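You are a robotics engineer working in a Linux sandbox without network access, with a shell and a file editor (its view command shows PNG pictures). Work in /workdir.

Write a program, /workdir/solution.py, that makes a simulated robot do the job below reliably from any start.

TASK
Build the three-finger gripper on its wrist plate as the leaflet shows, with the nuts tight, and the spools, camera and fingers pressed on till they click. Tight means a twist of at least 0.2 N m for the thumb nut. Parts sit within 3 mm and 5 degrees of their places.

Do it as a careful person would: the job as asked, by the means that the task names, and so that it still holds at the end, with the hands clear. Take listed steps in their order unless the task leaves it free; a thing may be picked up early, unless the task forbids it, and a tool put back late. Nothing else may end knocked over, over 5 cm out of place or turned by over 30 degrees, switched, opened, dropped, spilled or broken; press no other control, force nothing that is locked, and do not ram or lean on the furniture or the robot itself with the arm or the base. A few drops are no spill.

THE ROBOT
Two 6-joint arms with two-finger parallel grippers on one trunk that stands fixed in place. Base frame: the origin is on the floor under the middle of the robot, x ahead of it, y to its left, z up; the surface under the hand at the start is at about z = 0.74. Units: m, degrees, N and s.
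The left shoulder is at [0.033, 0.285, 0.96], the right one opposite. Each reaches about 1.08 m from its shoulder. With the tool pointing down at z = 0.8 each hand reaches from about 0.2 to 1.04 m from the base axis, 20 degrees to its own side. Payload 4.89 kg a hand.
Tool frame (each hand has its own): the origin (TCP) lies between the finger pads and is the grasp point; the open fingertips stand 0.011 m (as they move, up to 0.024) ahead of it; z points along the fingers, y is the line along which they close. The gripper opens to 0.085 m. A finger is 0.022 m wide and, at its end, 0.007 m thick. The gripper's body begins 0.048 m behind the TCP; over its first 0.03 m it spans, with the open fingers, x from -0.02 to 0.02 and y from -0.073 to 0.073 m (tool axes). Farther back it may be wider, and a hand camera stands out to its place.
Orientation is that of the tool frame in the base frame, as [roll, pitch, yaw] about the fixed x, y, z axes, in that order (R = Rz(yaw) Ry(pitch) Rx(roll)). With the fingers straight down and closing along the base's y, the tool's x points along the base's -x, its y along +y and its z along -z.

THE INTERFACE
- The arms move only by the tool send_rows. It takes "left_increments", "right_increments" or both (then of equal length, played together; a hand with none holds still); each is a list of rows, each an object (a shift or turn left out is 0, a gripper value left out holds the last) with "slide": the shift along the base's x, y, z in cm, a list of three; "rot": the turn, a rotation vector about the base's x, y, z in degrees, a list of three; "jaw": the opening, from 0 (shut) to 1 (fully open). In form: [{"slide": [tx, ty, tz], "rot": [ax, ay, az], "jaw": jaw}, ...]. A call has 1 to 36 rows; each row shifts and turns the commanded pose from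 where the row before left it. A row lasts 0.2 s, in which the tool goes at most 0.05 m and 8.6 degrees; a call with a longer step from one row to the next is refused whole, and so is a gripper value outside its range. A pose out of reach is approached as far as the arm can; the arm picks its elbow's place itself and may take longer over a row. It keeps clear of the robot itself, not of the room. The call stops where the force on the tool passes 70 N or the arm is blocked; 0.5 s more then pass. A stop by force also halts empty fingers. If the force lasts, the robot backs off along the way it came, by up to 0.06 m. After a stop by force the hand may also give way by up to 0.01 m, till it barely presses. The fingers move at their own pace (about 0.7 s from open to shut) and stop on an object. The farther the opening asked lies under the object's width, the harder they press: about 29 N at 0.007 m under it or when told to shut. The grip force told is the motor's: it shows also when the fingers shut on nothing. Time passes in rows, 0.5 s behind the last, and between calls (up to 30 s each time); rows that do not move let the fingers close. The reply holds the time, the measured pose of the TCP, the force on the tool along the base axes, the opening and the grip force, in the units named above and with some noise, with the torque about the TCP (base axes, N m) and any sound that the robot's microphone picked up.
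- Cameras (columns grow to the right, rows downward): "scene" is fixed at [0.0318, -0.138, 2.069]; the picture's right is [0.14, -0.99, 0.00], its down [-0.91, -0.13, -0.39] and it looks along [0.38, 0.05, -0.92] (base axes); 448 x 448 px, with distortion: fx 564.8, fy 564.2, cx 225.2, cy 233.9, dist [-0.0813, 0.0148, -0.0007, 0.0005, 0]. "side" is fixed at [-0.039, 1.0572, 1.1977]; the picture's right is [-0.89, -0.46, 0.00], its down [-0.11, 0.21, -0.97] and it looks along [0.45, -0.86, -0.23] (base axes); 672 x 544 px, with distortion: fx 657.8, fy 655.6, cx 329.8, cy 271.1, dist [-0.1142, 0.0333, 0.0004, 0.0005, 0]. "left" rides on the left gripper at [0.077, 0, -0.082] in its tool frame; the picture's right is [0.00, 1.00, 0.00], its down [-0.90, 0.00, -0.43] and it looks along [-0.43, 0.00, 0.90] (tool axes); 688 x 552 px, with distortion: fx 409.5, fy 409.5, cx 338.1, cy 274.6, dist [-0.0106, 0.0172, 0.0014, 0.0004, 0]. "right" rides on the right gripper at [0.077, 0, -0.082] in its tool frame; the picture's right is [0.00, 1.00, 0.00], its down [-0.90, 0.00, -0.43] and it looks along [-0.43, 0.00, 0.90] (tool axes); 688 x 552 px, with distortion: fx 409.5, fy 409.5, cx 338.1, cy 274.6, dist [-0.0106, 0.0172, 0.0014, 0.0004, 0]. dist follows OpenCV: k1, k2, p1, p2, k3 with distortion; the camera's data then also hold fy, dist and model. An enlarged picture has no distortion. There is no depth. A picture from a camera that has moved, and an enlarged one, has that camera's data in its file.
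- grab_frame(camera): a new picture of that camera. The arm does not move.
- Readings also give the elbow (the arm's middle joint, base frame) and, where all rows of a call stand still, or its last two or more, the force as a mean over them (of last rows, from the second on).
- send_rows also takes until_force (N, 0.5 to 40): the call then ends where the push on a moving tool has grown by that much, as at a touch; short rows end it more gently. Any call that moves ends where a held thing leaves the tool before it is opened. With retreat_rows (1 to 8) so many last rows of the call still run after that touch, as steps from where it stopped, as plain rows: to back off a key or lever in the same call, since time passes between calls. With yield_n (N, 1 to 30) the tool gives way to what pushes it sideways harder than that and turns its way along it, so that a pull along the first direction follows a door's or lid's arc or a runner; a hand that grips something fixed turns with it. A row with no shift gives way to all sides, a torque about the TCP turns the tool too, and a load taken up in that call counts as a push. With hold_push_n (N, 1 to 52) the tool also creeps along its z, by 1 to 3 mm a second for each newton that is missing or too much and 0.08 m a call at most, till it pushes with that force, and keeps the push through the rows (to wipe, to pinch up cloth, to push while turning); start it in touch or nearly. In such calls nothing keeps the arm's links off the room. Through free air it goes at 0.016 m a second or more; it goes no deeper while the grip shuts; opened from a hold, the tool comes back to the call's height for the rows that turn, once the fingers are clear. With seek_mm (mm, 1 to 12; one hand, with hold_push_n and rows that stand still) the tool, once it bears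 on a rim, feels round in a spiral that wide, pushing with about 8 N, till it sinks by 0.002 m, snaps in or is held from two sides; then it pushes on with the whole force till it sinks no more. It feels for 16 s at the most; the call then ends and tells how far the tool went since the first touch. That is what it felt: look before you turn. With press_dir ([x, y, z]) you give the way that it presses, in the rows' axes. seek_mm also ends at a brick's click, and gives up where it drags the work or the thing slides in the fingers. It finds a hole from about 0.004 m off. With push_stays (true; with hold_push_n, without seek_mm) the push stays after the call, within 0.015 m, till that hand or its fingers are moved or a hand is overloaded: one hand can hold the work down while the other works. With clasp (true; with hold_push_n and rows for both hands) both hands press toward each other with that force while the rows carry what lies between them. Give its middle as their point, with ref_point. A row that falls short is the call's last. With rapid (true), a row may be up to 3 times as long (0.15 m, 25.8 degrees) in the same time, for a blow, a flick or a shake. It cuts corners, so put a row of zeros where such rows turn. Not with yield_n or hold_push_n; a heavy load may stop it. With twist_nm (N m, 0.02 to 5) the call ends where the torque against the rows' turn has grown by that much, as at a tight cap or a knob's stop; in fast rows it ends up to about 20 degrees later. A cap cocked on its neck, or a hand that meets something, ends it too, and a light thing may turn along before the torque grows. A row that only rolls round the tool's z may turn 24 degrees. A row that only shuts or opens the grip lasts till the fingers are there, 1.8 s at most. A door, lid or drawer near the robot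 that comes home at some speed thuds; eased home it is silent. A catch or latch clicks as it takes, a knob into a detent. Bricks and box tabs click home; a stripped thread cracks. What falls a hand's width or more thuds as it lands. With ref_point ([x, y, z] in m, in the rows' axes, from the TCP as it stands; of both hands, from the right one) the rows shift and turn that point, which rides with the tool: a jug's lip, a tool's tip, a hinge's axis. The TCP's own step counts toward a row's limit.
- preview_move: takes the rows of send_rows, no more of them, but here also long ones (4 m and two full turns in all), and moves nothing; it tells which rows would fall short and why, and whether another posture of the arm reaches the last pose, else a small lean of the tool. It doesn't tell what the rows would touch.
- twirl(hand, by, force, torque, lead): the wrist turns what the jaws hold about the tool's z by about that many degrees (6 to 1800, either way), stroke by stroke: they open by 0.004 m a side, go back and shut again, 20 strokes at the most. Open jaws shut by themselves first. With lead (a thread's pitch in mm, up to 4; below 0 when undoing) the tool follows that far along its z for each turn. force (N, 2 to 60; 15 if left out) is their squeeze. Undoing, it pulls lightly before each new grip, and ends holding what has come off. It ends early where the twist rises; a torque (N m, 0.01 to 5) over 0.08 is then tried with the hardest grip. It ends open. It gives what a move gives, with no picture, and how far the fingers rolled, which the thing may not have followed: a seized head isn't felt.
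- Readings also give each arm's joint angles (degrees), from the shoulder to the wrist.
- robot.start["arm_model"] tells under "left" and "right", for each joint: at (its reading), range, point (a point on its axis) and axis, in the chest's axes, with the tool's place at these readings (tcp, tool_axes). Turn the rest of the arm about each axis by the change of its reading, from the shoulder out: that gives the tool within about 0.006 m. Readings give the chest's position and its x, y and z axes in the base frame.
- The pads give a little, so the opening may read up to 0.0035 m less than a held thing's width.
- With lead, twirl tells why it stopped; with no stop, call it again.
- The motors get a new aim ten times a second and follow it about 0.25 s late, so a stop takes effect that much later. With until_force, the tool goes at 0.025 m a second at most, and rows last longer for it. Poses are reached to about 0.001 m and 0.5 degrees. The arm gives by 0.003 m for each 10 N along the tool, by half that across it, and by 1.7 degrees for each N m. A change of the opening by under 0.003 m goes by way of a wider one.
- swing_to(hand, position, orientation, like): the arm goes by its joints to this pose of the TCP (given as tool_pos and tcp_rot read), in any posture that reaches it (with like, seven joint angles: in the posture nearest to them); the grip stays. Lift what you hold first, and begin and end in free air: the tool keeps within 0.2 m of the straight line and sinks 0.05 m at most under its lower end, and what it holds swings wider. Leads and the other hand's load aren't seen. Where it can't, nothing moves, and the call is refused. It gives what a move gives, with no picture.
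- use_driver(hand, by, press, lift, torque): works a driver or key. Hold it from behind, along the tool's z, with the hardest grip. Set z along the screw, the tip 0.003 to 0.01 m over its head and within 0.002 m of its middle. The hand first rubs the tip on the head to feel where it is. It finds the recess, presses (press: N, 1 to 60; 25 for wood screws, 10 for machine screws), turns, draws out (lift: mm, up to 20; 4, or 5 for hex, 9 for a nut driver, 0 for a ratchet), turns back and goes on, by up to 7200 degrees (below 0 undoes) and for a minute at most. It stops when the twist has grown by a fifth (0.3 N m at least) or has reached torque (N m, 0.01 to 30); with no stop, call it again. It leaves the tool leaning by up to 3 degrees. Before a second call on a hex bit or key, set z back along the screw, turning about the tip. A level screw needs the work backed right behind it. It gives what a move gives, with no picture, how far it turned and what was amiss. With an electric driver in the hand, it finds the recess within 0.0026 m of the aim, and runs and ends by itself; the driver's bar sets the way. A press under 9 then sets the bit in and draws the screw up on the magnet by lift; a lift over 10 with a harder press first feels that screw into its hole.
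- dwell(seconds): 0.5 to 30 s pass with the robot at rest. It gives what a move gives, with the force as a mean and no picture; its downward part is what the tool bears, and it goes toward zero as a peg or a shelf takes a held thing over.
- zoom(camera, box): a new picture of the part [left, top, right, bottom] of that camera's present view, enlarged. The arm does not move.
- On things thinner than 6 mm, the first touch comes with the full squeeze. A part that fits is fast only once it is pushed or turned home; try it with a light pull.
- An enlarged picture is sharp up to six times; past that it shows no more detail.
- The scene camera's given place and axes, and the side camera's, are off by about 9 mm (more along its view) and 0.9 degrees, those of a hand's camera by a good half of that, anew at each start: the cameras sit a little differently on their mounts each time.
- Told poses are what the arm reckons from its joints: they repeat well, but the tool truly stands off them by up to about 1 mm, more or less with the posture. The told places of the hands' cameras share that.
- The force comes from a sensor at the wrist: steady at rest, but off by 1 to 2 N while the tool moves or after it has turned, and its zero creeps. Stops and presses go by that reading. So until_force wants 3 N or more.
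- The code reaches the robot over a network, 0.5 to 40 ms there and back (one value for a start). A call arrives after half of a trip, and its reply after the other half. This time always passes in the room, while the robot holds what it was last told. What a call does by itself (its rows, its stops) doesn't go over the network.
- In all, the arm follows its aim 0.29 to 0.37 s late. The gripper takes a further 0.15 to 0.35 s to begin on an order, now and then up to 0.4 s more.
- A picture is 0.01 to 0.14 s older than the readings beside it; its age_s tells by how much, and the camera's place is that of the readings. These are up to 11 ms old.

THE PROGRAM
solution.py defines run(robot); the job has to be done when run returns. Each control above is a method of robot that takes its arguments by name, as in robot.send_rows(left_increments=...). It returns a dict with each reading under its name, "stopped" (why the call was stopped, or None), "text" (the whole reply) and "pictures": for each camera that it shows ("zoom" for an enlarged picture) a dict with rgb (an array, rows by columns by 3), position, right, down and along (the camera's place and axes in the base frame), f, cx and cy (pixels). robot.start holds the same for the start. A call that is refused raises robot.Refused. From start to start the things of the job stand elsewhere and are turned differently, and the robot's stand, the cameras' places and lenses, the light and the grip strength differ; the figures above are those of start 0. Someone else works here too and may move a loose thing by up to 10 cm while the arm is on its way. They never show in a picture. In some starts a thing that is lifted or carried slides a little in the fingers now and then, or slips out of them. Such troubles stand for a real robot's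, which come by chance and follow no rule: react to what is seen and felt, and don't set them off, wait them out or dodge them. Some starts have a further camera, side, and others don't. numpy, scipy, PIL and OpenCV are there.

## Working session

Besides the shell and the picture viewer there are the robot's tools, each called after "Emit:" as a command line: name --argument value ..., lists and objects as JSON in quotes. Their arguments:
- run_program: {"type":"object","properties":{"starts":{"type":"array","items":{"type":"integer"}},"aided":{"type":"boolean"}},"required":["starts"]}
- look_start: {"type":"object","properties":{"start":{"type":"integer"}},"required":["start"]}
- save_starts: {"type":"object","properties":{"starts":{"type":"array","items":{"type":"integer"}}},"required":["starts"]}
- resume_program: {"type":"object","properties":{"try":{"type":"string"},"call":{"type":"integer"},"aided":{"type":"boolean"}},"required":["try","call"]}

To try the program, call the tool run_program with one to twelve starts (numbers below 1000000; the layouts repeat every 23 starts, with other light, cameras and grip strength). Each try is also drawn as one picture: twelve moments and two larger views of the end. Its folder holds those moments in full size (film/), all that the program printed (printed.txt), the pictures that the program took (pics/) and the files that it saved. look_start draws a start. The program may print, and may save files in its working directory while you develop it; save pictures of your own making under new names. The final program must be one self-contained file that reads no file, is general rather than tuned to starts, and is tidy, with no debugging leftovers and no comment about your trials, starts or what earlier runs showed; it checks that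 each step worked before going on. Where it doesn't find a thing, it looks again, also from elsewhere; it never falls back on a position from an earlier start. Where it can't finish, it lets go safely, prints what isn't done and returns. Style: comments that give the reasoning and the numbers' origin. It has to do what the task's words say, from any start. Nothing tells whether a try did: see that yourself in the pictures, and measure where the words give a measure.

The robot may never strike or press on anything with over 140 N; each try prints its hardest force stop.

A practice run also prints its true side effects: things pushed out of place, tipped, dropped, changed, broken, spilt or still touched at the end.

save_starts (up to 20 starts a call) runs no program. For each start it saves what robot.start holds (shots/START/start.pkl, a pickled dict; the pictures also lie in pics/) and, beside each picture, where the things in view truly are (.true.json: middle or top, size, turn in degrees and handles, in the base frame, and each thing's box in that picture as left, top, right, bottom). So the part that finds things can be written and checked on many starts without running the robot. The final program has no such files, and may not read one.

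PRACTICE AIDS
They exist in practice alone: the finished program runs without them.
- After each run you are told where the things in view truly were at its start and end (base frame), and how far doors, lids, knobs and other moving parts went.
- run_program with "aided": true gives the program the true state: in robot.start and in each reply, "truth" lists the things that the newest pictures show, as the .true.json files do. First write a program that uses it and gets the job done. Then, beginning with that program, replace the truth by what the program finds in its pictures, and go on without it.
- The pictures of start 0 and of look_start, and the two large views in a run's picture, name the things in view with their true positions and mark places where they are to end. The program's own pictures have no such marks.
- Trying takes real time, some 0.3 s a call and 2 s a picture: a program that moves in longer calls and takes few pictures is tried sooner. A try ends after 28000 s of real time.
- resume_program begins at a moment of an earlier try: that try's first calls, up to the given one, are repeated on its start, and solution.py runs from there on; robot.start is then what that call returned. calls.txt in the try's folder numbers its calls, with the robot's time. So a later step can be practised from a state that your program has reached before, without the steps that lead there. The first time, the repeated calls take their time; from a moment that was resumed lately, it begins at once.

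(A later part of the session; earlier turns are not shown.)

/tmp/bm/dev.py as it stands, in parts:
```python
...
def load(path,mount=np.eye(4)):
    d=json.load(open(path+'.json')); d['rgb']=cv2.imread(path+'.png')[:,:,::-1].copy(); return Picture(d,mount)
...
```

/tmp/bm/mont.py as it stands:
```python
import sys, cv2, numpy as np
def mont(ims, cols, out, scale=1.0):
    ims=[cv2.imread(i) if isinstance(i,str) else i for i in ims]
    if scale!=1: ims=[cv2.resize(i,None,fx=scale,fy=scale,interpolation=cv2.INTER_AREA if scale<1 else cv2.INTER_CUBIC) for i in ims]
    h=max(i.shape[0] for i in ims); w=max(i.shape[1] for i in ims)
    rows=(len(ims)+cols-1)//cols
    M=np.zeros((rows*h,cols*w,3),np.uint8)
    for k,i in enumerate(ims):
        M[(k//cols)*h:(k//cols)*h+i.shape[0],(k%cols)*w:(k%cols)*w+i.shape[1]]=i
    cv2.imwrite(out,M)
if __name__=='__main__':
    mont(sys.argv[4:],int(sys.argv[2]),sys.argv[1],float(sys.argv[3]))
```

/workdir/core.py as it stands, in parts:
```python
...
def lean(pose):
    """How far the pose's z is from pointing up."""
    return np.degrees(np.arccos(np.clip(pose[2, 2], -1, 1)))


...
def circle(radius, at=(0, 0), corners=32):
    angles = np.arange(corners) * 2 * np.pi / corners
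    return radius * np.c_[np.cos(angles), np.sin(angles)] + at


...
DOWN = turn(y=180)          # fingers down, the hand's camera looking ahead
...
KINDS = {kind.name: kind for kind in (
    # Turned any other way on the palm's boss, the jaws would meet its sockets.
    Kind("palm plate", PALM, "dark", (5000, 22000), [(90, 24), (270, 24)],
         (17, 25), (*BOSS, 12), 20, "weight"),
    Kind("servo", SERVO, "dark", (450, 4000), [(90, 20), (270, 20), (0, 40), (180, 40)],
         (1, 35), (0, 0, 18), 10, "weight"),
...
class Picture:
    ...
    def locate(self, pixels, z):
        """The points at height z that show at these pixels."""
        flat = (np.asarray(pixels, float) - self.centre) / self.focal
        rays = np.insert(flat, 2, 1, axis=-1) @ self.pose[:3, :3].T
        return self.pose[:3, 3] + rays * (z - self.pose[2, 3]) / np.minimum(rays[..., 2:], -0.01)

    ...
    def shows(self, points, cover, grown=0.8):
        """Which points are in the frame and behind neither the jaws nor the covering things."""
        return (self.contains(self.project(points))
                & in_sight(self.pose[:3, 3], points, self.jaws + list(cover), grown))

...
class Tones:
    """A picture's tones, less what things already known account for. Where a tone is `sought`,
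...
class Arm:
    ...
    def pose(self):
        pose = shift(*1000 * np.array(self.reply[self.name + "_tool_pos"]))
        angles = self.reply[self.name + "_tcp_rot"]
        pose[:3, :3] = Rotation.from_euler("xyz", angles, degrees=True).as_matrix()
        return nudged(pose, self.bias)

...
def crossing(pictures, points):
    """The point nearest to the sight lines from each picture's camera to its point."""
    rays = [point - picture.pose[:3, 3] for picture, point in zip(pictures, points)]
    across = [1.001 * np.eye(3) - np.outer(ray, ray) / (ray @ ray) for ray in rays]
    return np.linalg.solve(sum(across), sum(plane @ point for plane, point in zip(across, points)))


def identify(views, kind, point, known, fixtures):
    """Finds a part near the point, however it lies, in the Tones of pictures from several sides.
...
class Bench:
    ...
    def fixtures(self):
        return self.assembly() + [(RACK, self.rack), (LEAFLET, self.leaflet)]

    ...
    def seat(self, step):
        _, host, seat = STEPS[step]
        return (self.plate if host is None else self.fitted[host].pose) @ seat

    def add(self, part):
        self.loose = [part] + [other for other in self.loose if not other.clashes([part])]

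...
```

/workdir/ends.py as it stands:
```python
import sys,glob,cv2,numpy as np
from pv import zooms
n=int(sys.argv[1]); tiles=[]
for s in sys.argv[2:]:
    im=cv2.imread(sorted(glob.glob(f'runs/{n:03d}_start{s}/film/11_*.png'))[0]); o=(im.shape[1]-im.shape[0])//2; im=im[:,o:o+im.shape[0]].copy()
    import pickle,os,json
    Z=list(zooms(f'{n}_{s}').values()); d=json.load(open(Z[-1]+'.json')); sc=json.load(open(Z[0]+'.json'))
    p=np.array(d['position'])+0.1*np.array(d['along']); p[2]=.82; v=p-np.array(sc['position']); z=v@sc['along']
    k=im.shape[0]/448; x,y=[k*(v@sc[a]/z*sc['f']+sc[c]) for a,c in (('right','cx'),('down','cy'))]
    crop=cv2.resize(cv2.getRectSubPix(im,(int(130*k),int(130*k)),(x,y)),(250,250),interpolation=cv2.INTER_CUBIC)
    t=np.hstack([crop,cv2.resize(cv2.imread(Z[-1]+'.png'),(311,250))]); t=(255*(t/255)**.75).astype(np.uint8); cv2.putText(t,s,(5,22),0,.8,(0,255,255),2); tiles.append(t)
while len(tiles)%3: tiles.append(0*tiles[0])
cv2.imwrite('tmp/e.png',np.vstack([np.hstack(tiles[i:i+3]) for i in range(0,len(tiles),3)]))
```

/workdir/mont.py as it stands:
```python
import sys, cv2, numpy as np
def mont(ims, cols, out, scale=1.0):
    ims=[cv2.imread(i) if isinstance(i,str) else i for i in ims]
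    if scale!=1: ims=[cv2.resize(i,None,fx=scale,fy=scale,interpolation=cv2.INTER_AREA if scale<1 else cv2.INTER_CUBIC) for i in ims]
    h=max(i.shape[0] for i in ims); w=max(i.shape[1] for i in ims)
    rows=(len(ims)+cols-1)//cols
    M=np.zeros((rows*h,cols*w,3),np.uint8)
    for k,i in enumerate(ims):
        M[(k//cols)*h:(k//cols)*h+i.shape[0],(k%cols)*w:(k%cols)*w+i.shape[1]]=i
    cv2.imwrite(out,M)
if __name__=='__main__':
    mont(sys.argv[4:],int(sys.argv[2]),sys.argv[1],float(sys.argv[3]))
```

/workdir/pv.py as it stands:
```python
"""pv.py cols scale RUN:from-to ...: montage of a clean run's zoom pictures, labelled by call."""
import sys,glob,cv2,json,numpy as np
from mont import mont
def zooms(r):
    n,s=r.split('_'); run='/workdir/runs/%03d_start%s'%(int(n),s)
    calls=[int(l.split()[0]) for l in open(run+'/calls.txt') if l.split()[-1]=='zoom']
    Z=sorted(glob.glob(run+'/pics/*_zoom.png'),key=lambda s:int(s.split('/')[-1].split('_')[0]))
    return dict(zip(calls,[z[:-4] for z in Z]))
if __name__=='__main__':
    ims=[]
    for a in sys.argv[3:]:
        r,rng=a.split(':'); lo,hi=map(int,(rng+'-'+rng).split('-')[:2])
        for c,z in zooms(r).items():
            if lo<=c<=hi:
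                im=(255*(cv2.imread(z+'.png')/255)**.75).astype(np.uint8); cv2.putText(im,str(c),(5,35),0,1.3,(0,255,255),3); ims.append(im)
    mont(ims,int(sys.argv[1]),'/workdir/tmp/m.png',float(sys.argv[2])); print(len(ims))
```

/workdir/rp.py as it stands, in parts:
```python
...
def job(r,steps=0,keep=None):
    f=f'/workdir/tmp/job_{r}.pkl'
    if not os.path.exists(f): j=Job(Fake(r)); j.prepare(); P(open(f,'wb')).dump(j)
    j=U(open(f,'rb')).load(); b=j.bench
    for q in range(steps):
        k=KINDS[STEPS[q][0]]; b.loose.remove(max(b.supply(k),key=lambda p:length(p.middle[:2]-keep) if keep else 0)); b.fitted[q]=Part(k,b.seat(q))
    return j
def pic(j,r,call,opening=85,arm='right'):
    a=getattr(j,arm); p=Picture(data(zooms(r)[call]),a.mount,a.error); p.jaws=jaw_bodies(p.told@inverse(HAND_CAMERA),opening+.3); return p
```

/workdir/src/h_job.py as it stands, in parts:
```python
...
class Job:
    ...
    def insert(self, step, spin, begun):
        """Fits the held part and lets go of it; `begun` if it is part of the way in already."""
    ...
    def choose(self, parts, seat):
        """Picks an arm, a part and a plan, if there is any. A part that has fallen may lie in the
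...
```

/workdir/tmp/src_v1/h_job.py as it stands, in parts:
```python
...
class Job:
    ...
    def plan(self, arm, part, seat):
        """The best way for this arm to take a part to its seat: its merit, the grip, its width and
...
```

Emit:
run_program --starts '[161033,190995,220965,250937,280907,310879,340850,370820,400790,430763,460734,490704]'

```text
start 161033: the program ran to its end; ended at 1065 s after 311 calls; force stops 0; side effects: none; picture: runs/029_start161033/film.png
truly, at the start (base frame, m): servo motor middle [0.768, 0.024, 0.762], turned 69.0 degrees; spacer pillar middle [0.49, -0.235, 0.761], turned 164.0 degrees; servo motor middle [0.498, 0.021, 0.762], turned 135.0 degrees; spacer pillar middle [0.662, -0.191, 0.761], turned 164.0 degrees; servo motor middle [0.395, 0.095, 0.762], turned 159.0 degrees; spacer pillar middle [0.45, -0.013, 0.761], turned 156.0 degrees; palm plate middle [0.716, -0.462, 0.753], turned -19.0 degrees; finger tip middle [0.543, -0.264, 0.752], turned -117.0 degrees; finger tip middle [0.748, -0.168, 0.752], turned 47.0 degrees; finger tip middle [0.721, -0.022, 0.752], turned 148.0 degrees; tendon spool middle [0.486, -0.16, 0.746], turned 34.0 degrees; tendon spool middle [0.532, -0.065, 0.746], turned -133.0 degrees; tendon spool middle [0.72, -0.33, 0.746], turned 169.0 degrees; thumb nut middle [0.441, -0.593, 0.751], turned -148.0 degrees; thumb nut middle [0.564, -0.532, 0.751], turned 162.0 degrees; thumb nut middle [0.692, -0.646, 0.751], turned 85.0 degrees
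truly, at the end (base frame, m): servo motor middle [0.607, -0.25, 0.78], turned -90.0 degrees; spacer pillar middle [0.579, -0.194, 0.789], turned 104.0 degrees; servo motor middle [0.607, -0.281, 0.78], turned -90.0 degrees; spacer pillar middle [0.58, -0.306, 0.789], turned -121.0 degrees; servo motor middle [0.607, -0.219, 0.78], turned -90.0 degrees; spacer pillar middle [0.659, -0.25, 0.789], turned 126.0 degrees; palm plate middle [0.619, -0.25, 0.823], turned -90.0 degrees; finger tip middle [0.635, -0.286, 0.906], turned -132.0 degrees; finger tip middle [0.636, -0.215, 0.906], turned 62.0 degrees; finger tip middle [0.576, -0.25, 0.906], turned 133.0 degrees; tendon spool middle [0.616, -0.25, 0.8], turned 66.0 degrees; tendon spool middle [0.616, -0.281, 0.8], turned -103.0 degrees; tendon spool middle [0.616, -0.219, 0.8], turned -131.0 degrees; thumb nut middle [0.579, -0.194, 0.827], turned -103.0 degrees; thumb nut middle [0.579, -0.306, 0.827], turned 176.0 degrees; thumb nut middle [0.66, -0.25, 0.827], turned 101.0 degrees
The gripper is built.

start 190995: the program ran to its end; ended at 1124 s after 289 calls; force stops 0; side effects: none; picture: runs/029_start190995/film.png
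truly, at the start (base frame, m): servo motor middle [0.418, -0.073, 0.762], turned -12.0 degrees; spacer pillar middle [0.466, 0.029, 0.761], turned -33.0 degrees; servo motor middle [0.653, 0.103, 0.762], turned 48.0 degrees; spacer pillar middle [0.814, 0.218, 0.761], turned -69.0 degrees; servo motor middle [0.498, 0.265, 0.762], turned 31.0 degrees; spacer pillar middle [0.496, -0.122, 0.761], turned 120.0 degrees; palm plate middle [0.648, -0.257, 0.753], turned -63.0 degrees; finger tip middle [0.688, -0.082, 0.752], turned -56.0 degrees; finger tip middle [0.771, 0.184, 0.752], turned 93.0 degrees; finger tip middle [0.669, 0.05, 0.752], turned 8.0 degrees; tendon spool middle [0.43, -0.139, 0.746], turned 24.0 degrees; tendon spool middle [0.472, -0.063, 0.746], turned 146.0 degrees; tendon spool middle [0.552, 0.172, 0.746], turned 175.0 degrees; thumb nut middle [0.498, -0.545, 0.751], turned 85.0 degrees; thumb nut middle [0.491, -0.309, 0.751], turned 67.0 degrees; thumb nut middle [0.662, -0.504, 0.751], turned -86.0 degrees
truly, at the end (base frame, m): servo motor middle [0.557, -0.1, 0.78], turned -90.0 degrees; spacer pillar middle [0.61, -0.1, 0.789], turned -47.0 degrees; servo motor middle [0.557, -0.069, 0.78], turned -90.0 degrees; spacer pillar middle [0.529, -0.156, 0.789], turned -174.0 degrees; servo motor middle [0.557, -0.131, 0.78], turned -90.0 degrees; spacer pillar middle [0.529, -0.044, 0.789], turned 75.0 degrees; palm plate middle [0.569, -0.101, 0.823], turned -90.0 degrees; finger tip middle [0.585, -0.137, 0.906], turned 79.0 degrees; finger tip middle [0.585, -0.065, 0.906], turned 78.0 degrees; finger tip middle [0.526, -0.101, 0.906], turned -7.0 degrees; tendon spool middle [0.566, -0.131, 0.8], turned 38.0 degrees; tendon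 spool middle [0.566, -0.1, 0.8], turned 161.0 degrees; tendon spool middle [0.566, -0.069, 0.8], turned -171.0 degrees; thumb nut middle [0.529, -0.044, 0.827], turned 131.0 degrees; thumb nut middle [0.61, -0.1, 0.827], turned -22.0 degrees; thumb nut middle [0.529, -0.156, 0.827], turned -70.0 degrees
The gripper is built.

start 220965: the program ran to its end; ended at 1879 s after 565 calls; force stops 0; side effects: none; picture: runs/029_start220965/film.png
truly, at the start (base frame, m): servo motor middle [0.266, -0.224, 0.762], turned -96.0 degrees; spacer pillar middle [0.582, -0.11, 0.761], turned 113.0 degrees; servo motor middle [0.308, -0.036, 0.762], turned -119.0 degrees; spacer pillar middle [0.249, -0.062, 0.761], turned -130.0 degrees; servo motor middle [0.529, -0.046, 0.762], turned 89.0 degrees; spacer pillar middle [0.501, 0.183, 0.761], turned 4.0 degrees; palm plate middle [0.528, -0.28, 0.753], turned 141.0 degrees; finger tip middle [0.456, 0.129, 0.752], turned -180.0 degrees; finger tip middle [0.391, -0.039, 0.752], turned -71.0 degrees; finger tip middle [0.251, -0.008, 0.752], turned -176.0 degrees; tendon spool middle [0.449, 0.257, 0.746], turned 168.0 degrees; tendon spool middle [0.27, 0.248, 0.746], turned -89.0 degrees; tendon spool middle [0.286, 0.191, 0.746], turned 40.0 degrees; thumb nut middle [0.246, -0.28, 0.751], turned 31.0 degrees; thumb nut middle [0.341, -0.449, 0.751], turned 14.0 degrees; thumb nut middle [0.315, -0.147, 0.751], turned -148.0 degrees
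truly, at the end (base frame, m): servo motor middle [0.457, -0.1, 0.78], turned -90.0 degrees; spacer pillar middle [0.429, -0.156, 0.789], turned 38.0 degrees; servo motor middle [0.457, -0.069, 0.78], turned -90.0 degrees; spacer pillar middle [0.429, -0.044, 0.789], turned -115.0 degrees; servo motor middle [0.457, -0.131, 0.78], turned -90.0 degrees; spacer pillar middle [0.51, -0.1, 0.789], turned -26.0 degrees; palm plate middle [0.469, -0.1, 0.823], turned -90.0 degrees; finger tip middle [0.456, 0.129, 0.752], turned -180.0 degrees; finger tip middle [0.391, -0.039, 0.752], turned -71.0 degrees; finger tip middle [0.251, -0.008, 0.752], turned -176.0 degrees; tendon spool middle [0.466, -0.1, 0.8], turned 167.0 degrees; tendon spool middle [0.466, -0.131, 0.8], turned -164.0 degrees; tendon spool middle [0.466, -0.069, 0.8], turned -5.0 degrees; thumb nut middle [0.429, -0.044, 0.827], turned -1.0 degrees; thumb nut middle [0.489, -0.191, 0.753], turned 90.0 degrees; thumb nut middle [0.51, -0.1, 0.827], turned 138.0 degrees
servo: it slipped out of the fingers
thumb nut: it slipped out of the fingers
thumb nut: it is nowhere to be seen
thumb nut: it is nowhere to be seen
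thumb nut: it is nowhere to be seen
Stopped: the thumb nut could not be fitted
Not fitted: thumb nut, camera, thumb, finger, finger, finger tip, finger tip, finger tip

start 250937: the program ran to its end; ended at 1111 s after 305 calls; force stops 0; side effects: none; picture: runs/029_start250937/film.png
truly, at the start (base frame, m): servo motor middle [0.57, -0.062, 0.762], turned -75.0 degrees; spacer pillar middle [0.781, 0.141, 0.761], turned 59.0 degrees; servo motor middle [0.519, -0.122, 0.762], turned -28.0 degrees; spacer pillar middle [0.75, -0.146, 0.761], turned 157.0 degrees; servo motor middle [0.513, 0.046, 0.762], turned -54.0 degrees; spacer pillar middle [0.635, 0.186, 0.761], turned -20.0 degrees; palm plate middle [0.643, -0.355, 0.753], turned -138.0 degrees; finger tip middle [0.747, -0.035, 0.752], turned -112.0 degrees; finger tip middle [0.785, 0.054, 0.752], turned 4.0 degrees; finger tip middle [0.426, 0.09, 0.752], turned 115.0 degrees; tendon spool middle [0.629, 0.091, 0.746], turned 134.0 degrees; tendon spool middle [0.565, -0.016, 0.746], turned -124.0 degrees; tendon spool middle [0.507, -0.178, 0.746], turned 93.0 degrees; thumb nut middle [0.436, -0.409, 0.751], turned -30.0 degrees; thumb nut middle [0.413, -0.183, 0.751], turned 75.0 degrees; thumb nut middle [0.431, -0.496, 0.751], turned -49.0 degrees
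truly, at the end (base frame, m): servo motor middle [0.607, -0.181, 0.78], turned -90.0 degrees; spacer pillar middle [0.579, -0.206, 0.789], turned -31.0 degrees; servo motor middle [0.607, -0.119, 0.78], turned -90.0 degrees; spacer pillar middle [0.66, -0.15, 0.789], turned 157.0 degrees; servo motor middle [0.607, -0.15, 0.78], turned -90.0 degrees; spacer pillar middle [0.579, -0.094, 0.789], turned -110.0 degrees; palm plate middle [0.619, -0.15, 0.823], turned -90.0 degrees; finger tip middle [0.636, -0.114, 0.906], turned -111.0 degrees; finger tip middle [0.635, -0.186, 0.906], turned -11.0 degrees; finger tip middle [0.576, -0.149, 0.906], turned 85.0 degrees; tendon spool middle [0.616, -0.15, 0.8], turned 148.0 degrees; tendon spool middle [0.616, -0.181, 0.8], turned -110.0 degrees; tendon spool middle [0.616, -0.119, 0.8], turned 153.0 degrees; thumb nut middle [0.579, -0.206, 0.827], turned -29.0 degrees; thumb nut middle [0.579, -0.094, 0.827], turned 67.0 degrees; thumb nut middle [0.66, -0.15, 0.827], turned 43.0 degrees
finger tip: the fingers did not close on it
The gripper is built.

start 280907: the program ran to its end; ended at 1177 s after 333 calls; force stops 0; side effects: none; picture: runs/029_start280907/film.png
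truly, at the start (base frame, m): servo motor middle [0.353, -0.134, 0.762], turned 135.0 degrees; spacer pillar middle [0.62, 0.021, 0.761], turned 100.0 degrees; servo motor middle [0.535, 0.144, 0.762], turned -115.0 degrees; spacer pillar middle [0.617, 0.236, 0.761], turned 14.0 degrees; servo motor middle [0.316, 0.076, 0.762], turned 94.0 degrees; spacer pillar middle [0.592, -0.122, 0.761], turned 133.0 degrees; palm plate middle [0.609, -0.253, 0.753], turned -15.0 degrees; finger tip middle [0.427, -0.02, 0.752], turned 39.0 degrees; finger tip middle [0.293, 0.148, 0.752], turned 104.0 degrees; finger tip middle [0.378, 0.095, 0.752], turned 93.0 degrees; tendon spool middle [0.296, 0.253, 0.746], turned -38.0 degrees; tendon spool middle [0.496, 0.059, 0.746], turned -59.0 degrees; tendon spool middle [0.434, 0.142, 0.746], turned 8.0 degrees; thumb nut middle [0.769, -0.338, 0.751], turned 74.0 degrees; thumb nut middle [0.633, -0.411, 0.751], turned 6.0 degrees; thumb nut middle [0.442, -0.471, 0.751], turned -22.0 degrees
truly, at the end (base frame, m): servo motor middle [0.507, -0.069, 0.78], turned -90.0 degrees; spacer pillar middle [0.56, -0.1, 0.789], turned 100.0 degrees; servo motor middle [0.507, -0.1, 0.78], turned -90.0 degrees; spacer pillar middle [0.479, -0.044, 0.789], turned -31.0 degrees; servo motor middle [0.507, -0.131, 0.78], turned -90.0 degrees; spacer pillar middle [0.479, -0.156, 0.789], turned 43.0 degrees; palm plate middle [0.518, -0.1, 0.823], turned -90.0 degrees; finger tip middle [0.535, -0.064, 0.906], turned 69.0 degrees; finger tip middle [0.535, -0.136, 0.906], turned 89.0 degrees; finger tip middle [0.476, -0.1, 0.906], turned 79.0 degrees; tendon spool middle [0.516, -0.131, 0.8], turned -83.0 degrees; tendon spool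 middle [0.516, -0.069, 0.8], turned -29.0 degrees; tendon spool middle [0.516, -0.1, 0.8], turned 8.0 degrees; thumb nut middle [0.479, -0.156, 0.827], turned 78.0 degrees; thumb nut middle [0.56, -0.1, 0.827], turned 98.0 degrees; thumb nut middle [0.479, -0.044, 0.827], turned 24.0 degrees
servo: it slipped out of the fingers
The gripper is built.

start 310879: the program ran to its end; ended at 1202 s after 356 calls; force stops 0; side effects: none; picture: runs/029_start310879/film.png
truly, at the start (base frame, m): servo motor middle [0.475, 0.044, 0.762], turned 74.0 degrees; spacer pillar middle [0.529, 0.062, 0.761], turned -4.0 degrees; servo motor middle [0.255, -0.181, 0.762], turned -115.0 degrees; spacer pillar middle [0.367, 0.048, 0.761], turned 58.0 degrees; servo motor middle [0.58, 0.127, 0.762], turned 40.0 degrees; spacer pillar middle [0.605, -0.007, 0.761], turned 116.0 degrees; palm plate middle [0.53, -0.455, 0.753], turned 6.0 degrees; finger tip middle [0.489, 0.121, 0.752], turned 68.0 degrees; finger tip middle [0.317, -0.189, 0.752], turned 12.0 degrees; finger tip middle [0.346, 0.175, 0.752], turned 69.0 degrees; tendon spool middle [0.663, 0.17, 0.746], turned 136.0 degrees; tendon spool middle [0.367, -0.126, 0.746], turned 42.0 degrees; tendon spool middle [0.378, -0.059, 0.746], turned 100.0 degrees; thumb nut middle [0.408, -0.482, 0.751], turned -75.0 degrees; thumb nut middle [0.276, -0.329, 0.751], turned -52.0 degrees; thumb nut middle [0.558, -0.137, 0.751], turned 117.0 degrees
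truly, at the end (base frame, m): servo motor middle [0.457, -0.119, 0.78], turned -90.0 degrees; spacer pillar middle [0.429, -0.206, 0.789], turned 11.0 degrees; servo motor middle [0.457, -0.15, 0.78], turned -90.0 degrees; spacer pillar middle [0.51, -0.15, 0.789], turned 25.0 degrees; servo motor middle [0.457, -0.181, 0.78], turned -90.0 degrees; spacer pillar middle [0.429, -0.093, 0.789], turned 41.0 degrees; palm plate middle [0.469, -0.15, 0.823], turned -90.0 degrees; finger tip middle [0.426, -0.151, 0.906], turned 38.0 degrees; finger tip middle [0.485, -0.114, 0.906], turned 11.0 degrees; finger tip middle [0.486, -0.186, 0.906], turned 39.0 degrees; tendon spool middle [0.466, -0.119, 0.8], turned 167.0 degrees; tendon spool middle [0.466, -0.149, 0.8], turned 57.0 degrees; tendon spool middle [0.466, -0.181, 0.8], turned 145.0 degrees; thumb nut middle [0.51, -0.15, 0.827], turned 30.0 degrees; thumb nut middle [0.429, -0.206, 0.827], turned -24.0 degrees; thumb nut middle [0.429, -0.094, 0.827], turned -48.0 degrees
servo: it slipped out of the fingers
camera: it slipped out of the fingers
The gripper is built.

start 340850: the program ran to its end; ended at 1452 s after 410 calls; force stops 0; side effects: none; picture: runs/029_start340850/film.png
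truly, at the start (base frame, m): servo motor middle [0.448, 0.001, 0.762], turned 146.0 degrees; spacer pillar middle [0.534, 0.111, 0.761], turned 10.0 degrees; servo motor middle [0.56, -0.026, 0.762], turned 119.0 degrees; spacer pillar middle [0.583, 0.038, 0.761], turned 89.0 degrees; servo motor middle [0.364, 0.147, 0.762], turned 137.0 degrees; spacer pillar middle [0.58, -0.105, 0.761], turned 87.0 degrees; palm plate middle [0.584, -0.306, 0.753], turned 156.0 degrees; finger tip middle [0.332, -0.165, 0.752], turned 54.0 degrees; finger tip middle [0.369, -0.016, 0.752], turned -62.0 degrees; finger tip middle [0.317, -0.1, 0.752], turned -153.0 degrees; tendon spool middle [0.292, -0.001, 0.746], turned -26.0 degrees; tendon spool middle [0.397, -0.085, 0.746], turned -122.0 degrees; tendon spool middle [0.425, 0.091, 0.746], turned -68.0 degrees; thumb nut middle [0.465, -0.449, 0.751], turned -87.0 degrees; thumb nut middle [0.29, -0.453, 0.751], turned 166.0 degrees; thumb nut middle [0.439, -0.193, 0.751], turned 71.0 degrees
truly, at the end (base frame, m): servo motor middle [0.507, -0.15, 0.78], turned -90.0 degrees; spacer pillar middle [0.479, -0.094, 0.789], turned -80.0 degrees; servo motor middle [0.507, -0.119, 0.78], turned -90.0 degrees; spacer pillar middle [0.56, -0.15, 0.789], turned 74.0 degrees; servo motor middle [0.507, -0.181, 0.78], turned -89.0 degrees; spacer pillar middle [0.479, -0.206, 0.789], turned 86.0 degrees; palm plate middle [0.518, -0.15, 0.823], turned -90.0 degrees; finger tip middle [0.535, -0.114, 0.906], turned 40.0 degrees; finger tip middle [0.535, -0.186, 0.906], turned -90.0 degrees; finger tip middle [0.476, -0.15, 0.906], turned -168.0 degrees; tendon spool middle [0.516, -0.119, 0.8], turned -11.0 degrees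; tendon spool middle [0.516, -0.15, 0.8], turned -107.0 degrees; tendon spool middle [0.516, -0.181, 0.8], turned -52.0 degrees; thumb nut middle [0.56, -0.15, 0.827], turned -10.0 degrees; thumb nut middle [0.479, -0.094, 0.827], turned -119.0 degrees; thumb nut middle [0.479, -0.206, 0.827], turned 86.0 degrees
servo: it slipped out of the fingers
servo: it slipped out of the fingers
thumb nut: it slipped out of the fingers
The gripper is built.

start 370820: the program ran to its end; ended at 1215 s after 320 calls; force stops 0; side effects: none; picture: runs/029_start370820/film.png
truly, at the start (base frame, m): servo motor middle [0.398, -0.168, 0.762], turned -28.0 degrees; spacer pillar middle [0.482, 0.043, 0.761], turned 136.0 degrees; servo motor middle [0.312, 0.039, 0.762], turned 19.0 degrees; spacer pillar middle [0.54, 0.158, 0.761], turned 89.0 degrees; servo motor middle [0.516, 0.22, 0.762], turned 81.0 degrees; spacer pillar middle [0.441, 0.064, 0.761], turned 169.0 degrees; palm plate middle [0.616, -0.376, 0.753], turned -93.0 degrees; finger tip middle [0.381, -0.053, 0.752], turned -67.0 degrees; finger tip middle [0.658, 0.042, 0.752], turned -163.0 degrees; finger tip middle [0.547, 0.039, 0.752], turned -108.0 degrees; tendon spool middle [0.538, -0.035, 0.746], turned 56.0 degrees; tendon spool middle [0.566, -0.117, 0.746], turned 64.0 degrees; tendon spool middle [0.435, -0.023, 0.746], turned -54.0 degrees; thumb nut middle [0.572, -0.271, 0.751], turned 79.0 degrees; thumb nut middle [0.294, -0.405, 0.751], turned -134.0 degrees; thumb nut middle [0.648, -0.507, 0.751], turned -111.0 degrees
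truly, at the end (base frame, m): servo motor middle [0.507, -0.2, 0.78], turned -90.0 degrees; spacer pillar middle [0.479, -0.256, 0.789], turned 63.0 degrees; servo motor middle [0.507, -0.169, 0.78], turned -90.0 degrees; spacer pillar middle [0.561, -0.2, 0.789], turned 58.0 degrees; servo motor middle [0.507, -0.231, 0.78], turned -90.0 degrees; spacer pillar middle [0.479, -0.143, 0.789], turned 154.0 degrees; palm plate middle [0.519, -0.2, 0.823], turned -90.0 degrees; finger tip middle [0.536, -0.236, 0.906], turned -97.0 degrees; finger tip middle [0.476, -0.2, 0.906], turned -178.0 degrees; finger tip middle [0.536, -0.164, 0.906], turned -123.0 degrees; tendon spool middle [0.516, -0.2, 0.8], turned 41.0 degrees; tendon spool middle [0.516, -0.231, 0.8], turned -26.0 degrees; tendon spool middle [0.516, -0.169, 0.8], turned -84.0 degrees; thumb nut middle [0.479, -0.256, 0.827], turned 79.0 degrees; thumb nut middle [0.479, -0.144, 0.827], turned -131.0 degrees; thumb nut middle [0.56, -0.2, 0.827], turned -33.0 degrees
The gripper is built.

start 400790: the program ran to its end; ended at 1712 s after 330 calls; force stops 0; side effects: none; picture: runs/029_start400790/film.png
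truly, at the start (base frame, m): servo motor middle [0.632, -0.053, 0.762], turned 96.0 degrees; spacer pillar middle [0.725, 0.055, 0.761], turned -60.0 degrees; servo motor middle [0.392, -0.001, 0.762], turned 41.0 degrees; spacer pillar middle [0.76, 0.175, 0.761], turned -114.0 degrees; servo motor middle [0.357, -0.103, 0.762], turned -29.0 degrees; spacer pillar middle [0.502, -0.123, 0.761], turned 159.0 degrees; palm plate middle [0.762, -0.486, 0.753], turned 75.0 degrees; finger tip middle [0.603, 0.117, 0.752], turned 63.0 degrees; finger tip middle [0.494, 0.208, 0.752], turned 19.0 degrees; finger tip middle [0.592, 0.038, 0.752], turned -65.0 degrees; tendon spool middle [0.486, -0.283, 0.746], turned -2.0 degrees; tendon spool middle [0.643, -0.201, 0.746], turned -160.0 degrees; tendon spool middle [0.614, -0.105, 0.746], turned -25.0 degrees; thumb nut middle [0.506, -0.352, 0.751], turned -145.0 degrees; thumb nut middle [0.444, -0.19, 0.751], turned -123.0 degrees; thumb nut middle [0.598, -0.375, 0.751], turned -66.0 degrees
truly, at the end (base frame, m): servo motor middle [0.557, -0.231, 0.78], turned -90.0 degrees; spacer pillar middle [0.61, -0.2, 0.789], turned -75.0 degrees; servo motor middle [0.557, -0.169, 0.78], turned -90.0 degrees; spacer pillar middle [0.529, -0.256, 0.789], turned 157.0 degrees; servo motor middle [0.557, -0.2, 0.78], turned -90.0 degrees; spacer pillar middle [0.529, -0.143, 0.789], turned 144.0 degrees; palm plate middle [0.569, -0.2, 0.823], turned -90.0 degrees; finger tip middle [0.586, -0.236, 0.906], turned 33.0 degrees; finger tip middle [0.586, -0.164, 0.906], turned -10.0 degrees; finger tip middle [0.527, -0.2, 0.906], turned -80.0 degrees; tendon spool middle [0.566, -0.169, 0.8], turned 51.0 degrees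; tendon spool middle [0.566, -0.231, 0.8], turned -99.0 degrees; tendon spool middle [0.566, -0.2, 0.8], turned 5.0 degrees; thumb nut middle [0.529, -0.256, 0.827], turned -148.0 degrees; thumb nut middle [0.61, -0.2, 0.827], turned -71.0 degrees; thumb nut middle [0.529, -0.144, 0.827], turned -55.0 degrees
spool: it is not where it was seen
The gripper is built.

start 430763: the program ran to its end; ended at 1055 s after 307 calls; force stops 0; side effects: none; picture: runs/029_start430763/film.png
truly, at the start (base frame, m): servo motor middle [0.569, 0.057, 0.762], turned -74.0 degrees; spacer pillar middle [0.542, 0.126, 0.761], turned -128.0 degrees; servo motor middle [0.488, -0.068, 0.762], turned -136.0 degrees; spacer pillar middle [0.469, 0.043, 0.761], turned -96.0 degrees; servo motor middle [0.589, -0.017, 0.762], turned -168.0 degrees; spacer pillar middle [0.332, -0.191, 0.761], turned 19.0 degrees; palm plate middle [0.672, -0.168, 0.753], turned 94.0 degrees; finger tip middle [0.438, -0.096, 0.752], turned -174.0 degrees; finger tip middle [0.413, -0.023, 0.752], turned -72.0 degrees; finger tip middle [0.453, -0.137, 0.752], turned 47.0 degrees; tendon spool middle [0.409, -0.162, 0.746], turned -88.0 degrees; tendon spool middle [0.521, -0.012, 0.746], turned -92.0 degrees; tendon spool middle [0.672, 0.008, 0.746], turned 112.0 degrees; thumb nut middle [0.525, -0.301, 0.751], turned 175.0 degrees; thumb nut middle [0.496, -0.237, 0.751], turned 146.0 degrees; thumb nut middle [0.638, -0.439, 0.751], turned 130.0 degrees
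truly, at the end (base frame, m): servo motor middle [0.557, -0.15, 0.78], turned -90.0 degrees; spacer pillar middle [0.529, -0.094, 0.789], turned 142.0 degrees; servo motor middle [0.557, -0.181, 0.78], turned -90.0 degrees; spacer pillar middle [0.529, -0.206, 0.789], turned -82.0 degrees; servo motor middle [0.557, -0.119, 0.78], turned -90.0 degrees; spacer pillar middle [0.61, -0.15, 0.789], turned 19.0 degrees; palm plate middle [0.568, -0.15, 0.823], turned -90.0 degrees; finger tip middle [0.585, -0.114, 0.906], turned -143.0 degrees; finger tip middle [0.526, -0.15, 0.906], turned -87.0 degrees; finger tip middle [0.585, -0.186, 0.906], turned 92.0 degrees; tendon spool middle [0.566, -0.119, 0.8], turned -42.0 degrees; tendon spool middle [0.566, -0.15, 0.8], turned -78.0 degrees; tendon spool middle [0.566, -0.181, 0.8], turned 143.0 degrees; thumb nut middle [0.529, -0.094, 0.827], turned 148.0 degrees; thumb nut middle [0.529, -0.206, 0.827], turned 103.0 degrees; thumb nut middle [0.61, -0.15, 0.827], turned -149.0 degrees
The gripper is built.

start 460734: the program ran to its end; ended at 1086 s after 299 calls; force stops 0; side effects: none; picture: runs/029_start460734/film.png
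truly, at the start (base frame, m): servo motor middle [0.342, 0.056, 0.762], turned 8.0 degrees; spacer pillar middle [0.313, -0.238, 0.761], turned 44.0 degrees; servo motor middle [0.505, 0.091, 0.762], turned -120.0 degrees; spacer pillar middle [0.637, -0.073, 0.761], turned 65.0 degrees; servo motor middle [0.661, 0.084, 0.762], turned -59.0 degrees; spacer pillar middle [0.486, 0.028, 0.761], turned 30.0 degrees; palm plate middle [0.639, -0.483, 0.753], turned -21.0 degrees; finger tip middle [0.412, 0.117, 0.752], turned 141.0 degrees; finger tip middle [0.548, 0.028, 0.752], turned -143.0 degrees; finger tip middle [0.329, -0.075, 0.752], turned -25.0 degrees; tendon spool middle [0.387, 0.05, 0.746], turned -113.0 degrees; tendon spool middle [0.575, -0.094, 0.746], turned -72.0 degrees; tendon spool middle [0.355, 0.144, 0.746], turned -77.0 degrees; thumb nut middle [0.35, -0.184, 0.751], turned -66.0 degrees; thumb nut middle [0.478, -0.43, 0.751], turned 101.0 degrees; thumb nut middle [0.568, -0.246, 0.751], turned 55.0 degrees
truly, at the end (base frame, m): servo motor middle [0.507, -0.181, 0.78], turned -90.0 degrees; spacer pillar middle [0.56, -0.15, 0.789], turned 44.0 degrees; servo motor middle [0.507, -0.119, 0.78], turned -90.0 degrees; spacer pillar middle [0.479, -0.206, 0.789], turned 96.0 degrees; servo motor middle [0.507, -0.15, 0.78], turned -90.0 degrees; spacer pillar middle [0.479, -0.094, 0.789], turned -45.0 degrees; palm plate middle [0.519, -0.15, 0.823], turned -90.0 degrees; finger tip middle [0.476, -0.15, 0.906], turned 111.0 degrees; finger tip middle [0.535, -0.114, 0.906], turned -157.0 degrees; finger tip middle [0.535, -0.186, 0.906], turned -39.0 degrees; tendon spool middle [0.516, -0.15, 0.8], turned -113.0 degrees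; tendon spool middle [0.516, -0.181, 0.8], turned -56.0 degrees; tendon spool middle [0.516, -0.119, 0.8], turned -62.0 degrees; thumb nut middle [0.479, -0.094, 0.827], turned -66.0 degrees; thumb nut middle [0.56, -0.15, 0.827], turned -179.0 degrees; thumb nut middle [0.479, -0.206, 0.827], turned 98.0 degrees
camera: it is not where it was seen
camera: it is not where it was seen
The gripper is built.

start 490704: the program ran to its end; ended at 1062 s after 301 calls; force stops 0; side effects: none; picture: runs/029_start490704/film.png
truly, at the start (base frame, m): servo motor middle [0.609, -0.105, 0.762], turned -138.0 degrees; spacer pillar middle [0.422, 0.108, 0.761], turned -29.0 degrees; servo motor middle [0.283, 0.15, 0.762], turned 111.0 degrees; spacer pillar middle [0.67, 0.043, 0.761], turned -178.0 degrees; servo motor middle [0.409, 0.163, 0.762], turned -52.0 degrees; spacer pillar middle [0.307, 0.022, 0.761], turned -57.0 degrees; palm plate middle [0.545, -0.361, 0.753], turned 122.0 degrees; finger tip middle [0.627, -0.157, 0.752], turned 9.0 degrees; finger tip middle [0.59, -0.034, 0.752], turned 88.0 degrees; finger tip middle [0.651, 0.137, 0.752], turned -41.0 degrees; tendon spool middle [0.698, 0.118, 0.746], turned -140.0 degrees; tendon spool middle [0.389, -0.126, 0.746], turned 124.0 degrees; tendon spool middle [0.445, -0.05, 0.746], turned -103.0 degrees; thumb nut middle [0.324, -0.213, 0.751], turned -160.0 degrees; thumb nut middle [0.314, -0.388, 0.751], turned -123.0 degrees; thumb nut middle [0.562, -0.481, 0.751], turned -170.0 degrees
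truly, at the end (base frame, m): servo motor middle [0.507, -0.119, 0.78], turned -90.0 degrees; spacer pillar middle [0.479, -0.094, 0.789], turned -45.0 degrees; servo motor middle [0.507, -0.181, 0.78], turned -90.0 degrees; spacer pillar middle [0.479, -0.206, 0.789], turned 92.0 degrees; servo motor middle [0.507, -0.15, 0.78], turned -90.0 degrees; spacer pillar middle [0.56, -0.15, 0.789], turned -57.0 degrees; palm plate middle [0.519, -0.15, 0.823], turned -90.0 degrees; finger tip middle [0.536, -0.186, 0.906], turned -126.0 degrees; finger tip middle [0.536, -0.114, 0.906], turned 73.0 degrees; finger tip middle [0.477, -0.15, 0.906], turned -56.0 degrees; tendon spool middle [0.516, -0.15, 0.8], turned -170.0 degrees; tendon spool middle [0.516, -0.119, 0.8], turned 109.0 degrees; tendon spool middle [0.516, -0.181, 0.8], turned -118.0 degrees; thumb nut middle [0.56, -0.15, 0.827], turned -113.0 degrees; thumb nut middle [0.479, -0.206, 0.827], turned -120.0 degrees; thumb nut middle [0.479, -0.094, 0.827], turned -137.0 degrees
The gripper is built.
```

```bash
cd /workdir && export OMP_NUM_THREADS=1 && timeout 60 python ends.py 29 161033 190995 220965 250937 280907 310879 340850 370820 400790 430763 460734 490704 && python - <<'E'
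from pv import zooms
import json,numpy as np,cv2
from mont import mont
# the pictures of the failed try in which the nut's true end place is in the frame
p=np.array([0.489,-0.191,0.753]); ims=[]
for c,z in zooms('29_220965').items():
    d=json.load(open(z+'.json')); v=p-d['position']; s=np.array([d['right'],d['down'],d['along']])@v
    u=s[:2]/s[2]*d['f']+[d['cx'],d['cy']]
    if c>185 and s[2]>0 and 0<u[0]<688 and 0<u[1]<552:
        im=(255*(cv2.imread(z+'.png')/255)**.75).astype(np.uint8); cv2.circle(im,tuple(int(x) for x in u),int(.022*d['f']/s[2]),(0,0,255),2); cv2.putText(im,str(c),(5,35),0,1.3,(0,255,255),3); ims.append(im)
print(len(ims)); mont(ims[:24],6,'tmp/m.png',.45)
E
grep -n twirl runs/029_start220965/calls.txt
```

```text
94
310:310 790.5 s twirl
311:311 855.8 s twirl
312:312 902.3 s twirl
335:335 1011.4 s twirl
336:336 1077.1 s twirl
337:337 1159.1 s twirl
```

View /workdir/tmp/e.png

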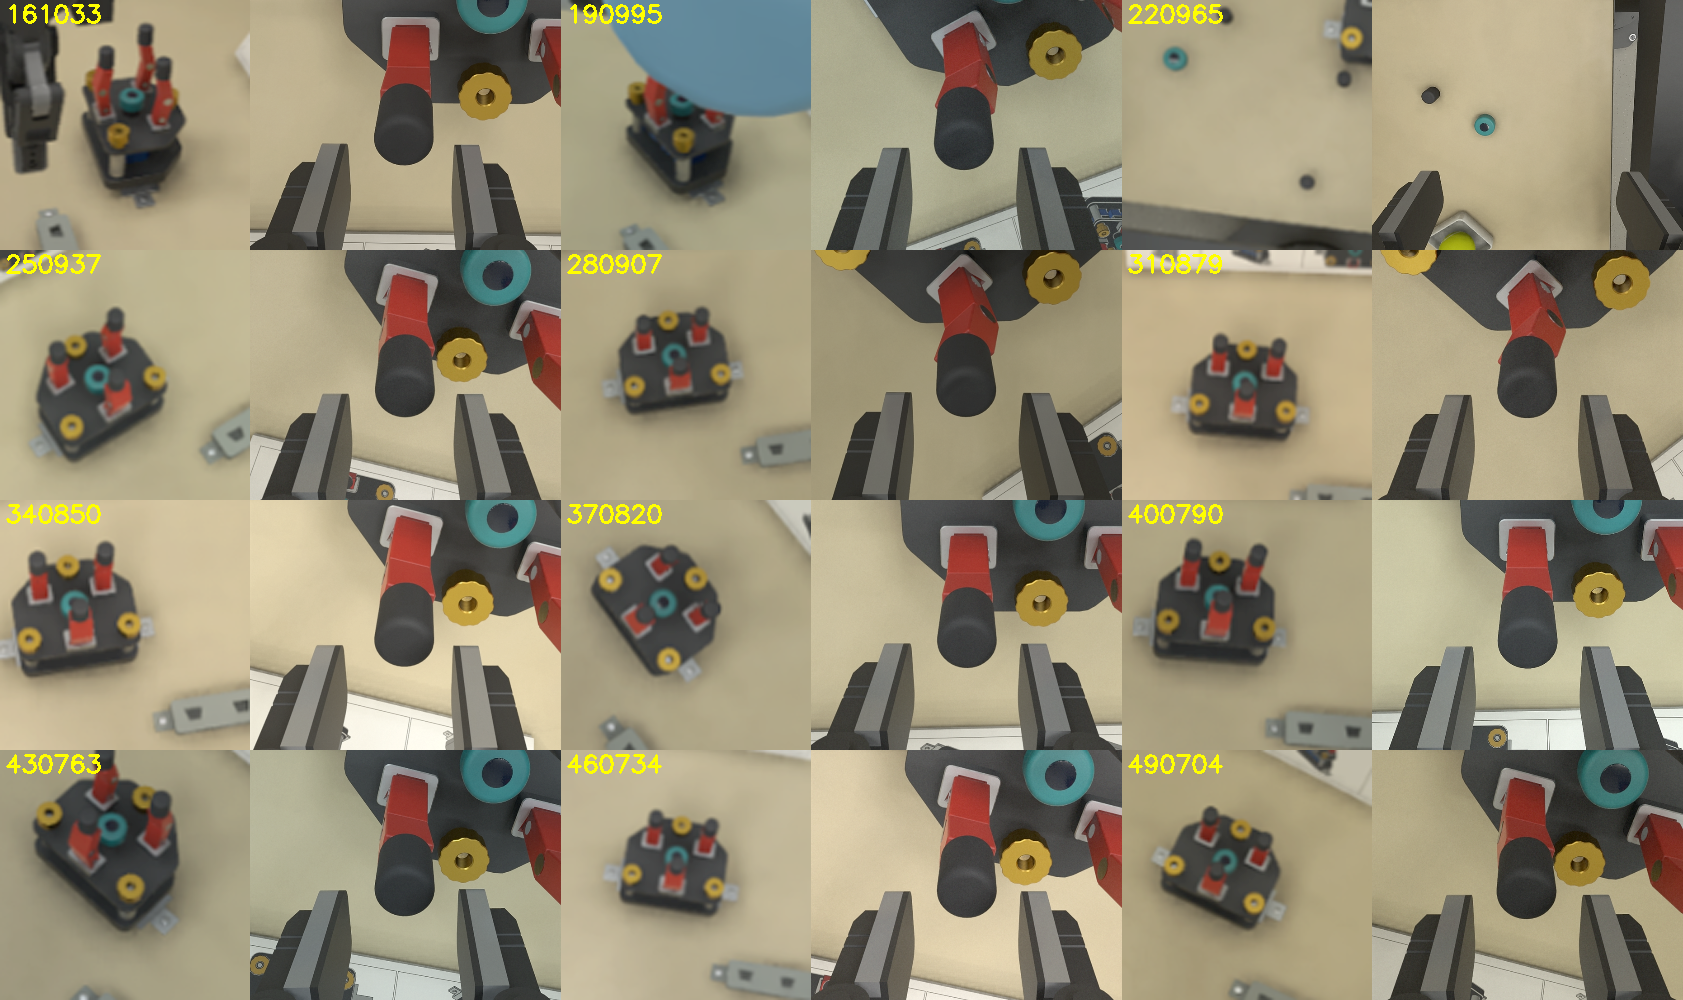

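View /workdir/tmp/m.png

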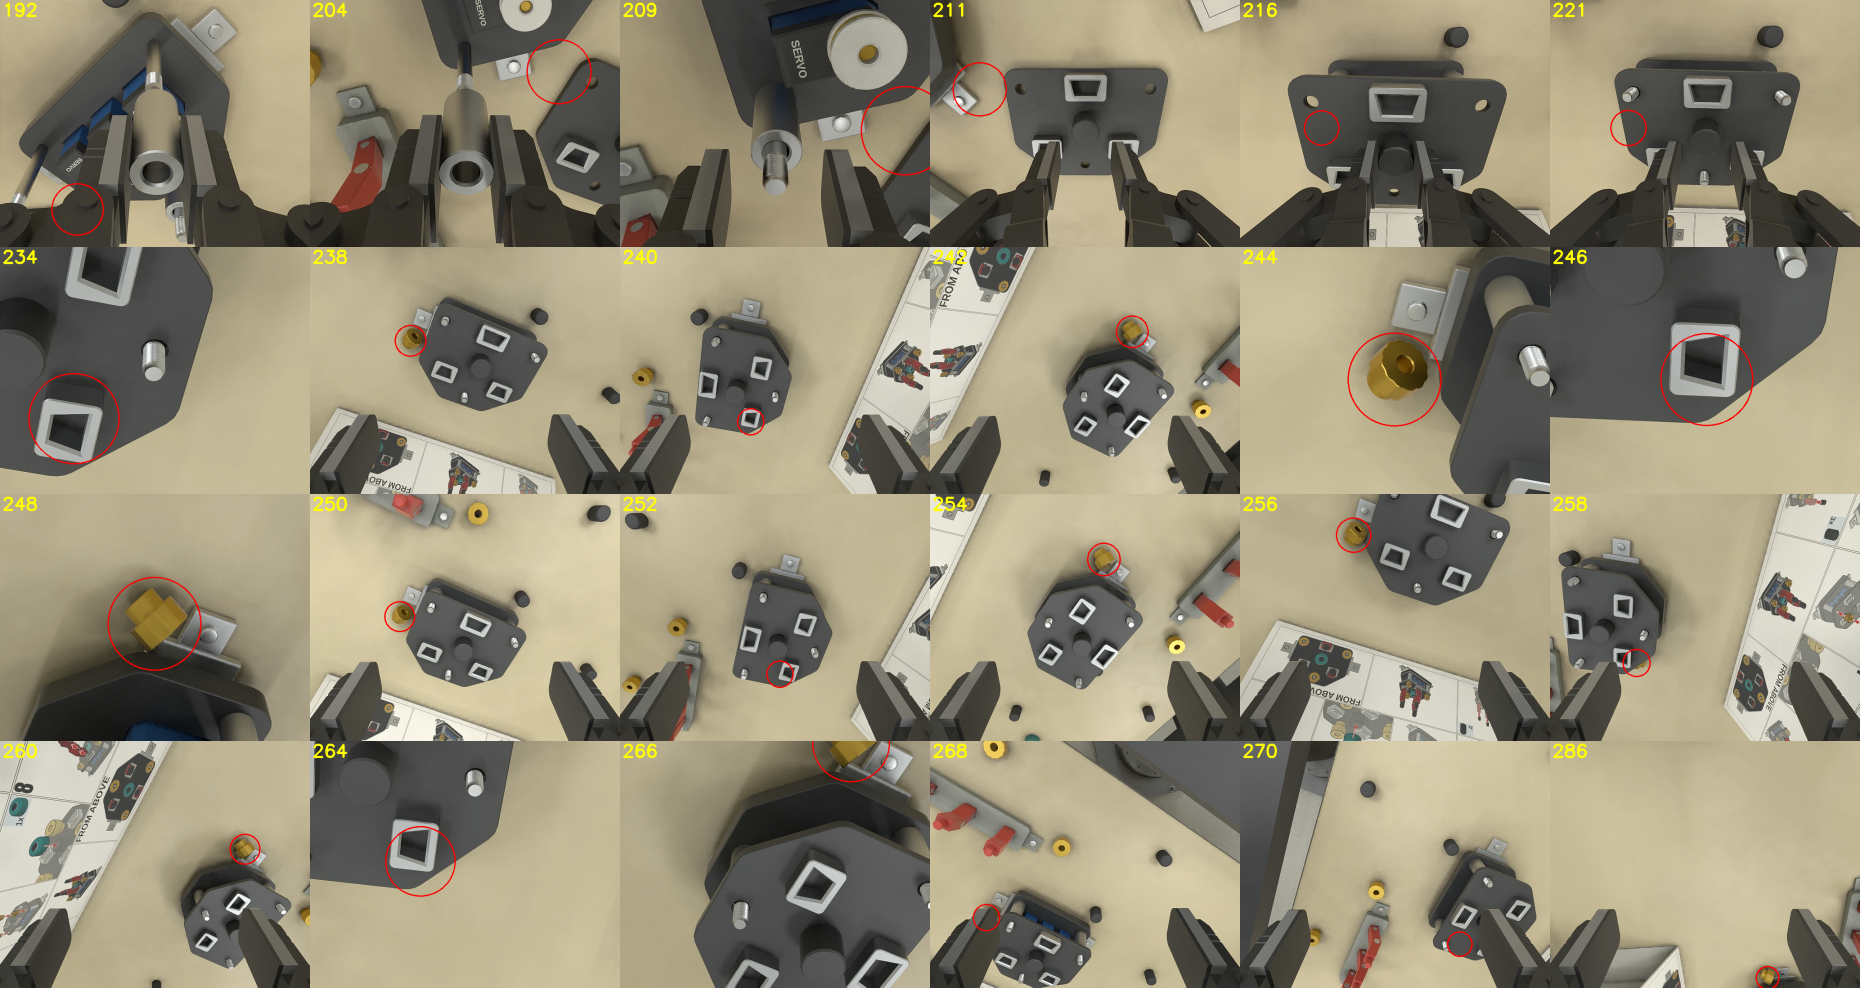

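```bash
cd /workdir && export OMP_NUM_THREADS=1 && sed -i 's/j.prepare();/j.prepare(None);/' rp.py && cat > /tmp/t24.py <<'E'
import sys,time; sys.path.insert(0,'/workdir')
from rp import *
r='29_220965'; j=job(r,10); b=j.bench; kind=KINDS['thumb nut']; j.arm=j.right
b.loose=[p for p in b.loose if p.kind is not kind]
known=b.known(); P=[pic(j,r,c) for c in (244,246,248)]
point=core.crossing(P,[p.locate(p.size/2,752) for p in P]); print(point)
V=[Tones(p,j.right.wood,known,kind.side_tone) for p in P]
print([p.shows(point+kind.shape.corners-kind.shape.middle,known).mean() for p in P],[p.shows(point[None],known) for p in P])
import os
if os.fork()==0:
    s,part=identify(V,kind,point,known,b.fixtures()); print('three',s,part.middle,lean(part.pose)); os._exit(0)
s,part=identify(V[::2],kind,point,known,b.fixtures()); print('two',s,part.middle,lean(part.pose))
b.add(part); t=time.time(); plan=j.choose([part],b.seat(10)); print(plan and (plan[0].name,plan[3],plan[4],lean(part.pose@plan[2]@DOWN)),time.time()-t)
E
timeout 70 python -u /tmp/t24.py; sed -n 220,232p src/h_job.py
```

```text
[ 486.73 -190.76  751.79]
[np.float64(1.0), np.float64(0.0), np.float64(1.0)] [array([ True]), array([False]), array([ True])]
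two 1.6121312109405006 [ 488.48 -191.46  752.19] 67.0455005985536
three 0.8256607532228026 [ 488.48 -191.46  752.19] 67.04550059855346
                likely = count > 1 or self.misses[kind] or length((spot - self.last_seen)[:2]) < 120
                if likely and all(length(spot - old) > kind.shape.radius + 8 for old in examined):
                    examined.append(spot)
                    self.examine(kind, spot, swing)
                    if bench.surplus(kind) >= 0:
                        self.misses[kind] = 0
                        return
        self.misses[kind] += 1

    def gauge(self, picture):
        """Measures how the held part sits between the fingers. Returns whether it shows there."""
        held, tool = self.held, self.arm.pose
        pads = carry(inverse(held.pose), (0, 0, 15))
/tmp/t24.py:10: DeprecationWarning: This process (pid=10984) is multi-threaded, use of fork() may lead to deadlocks in the child.
  if os.fork()==0:
```

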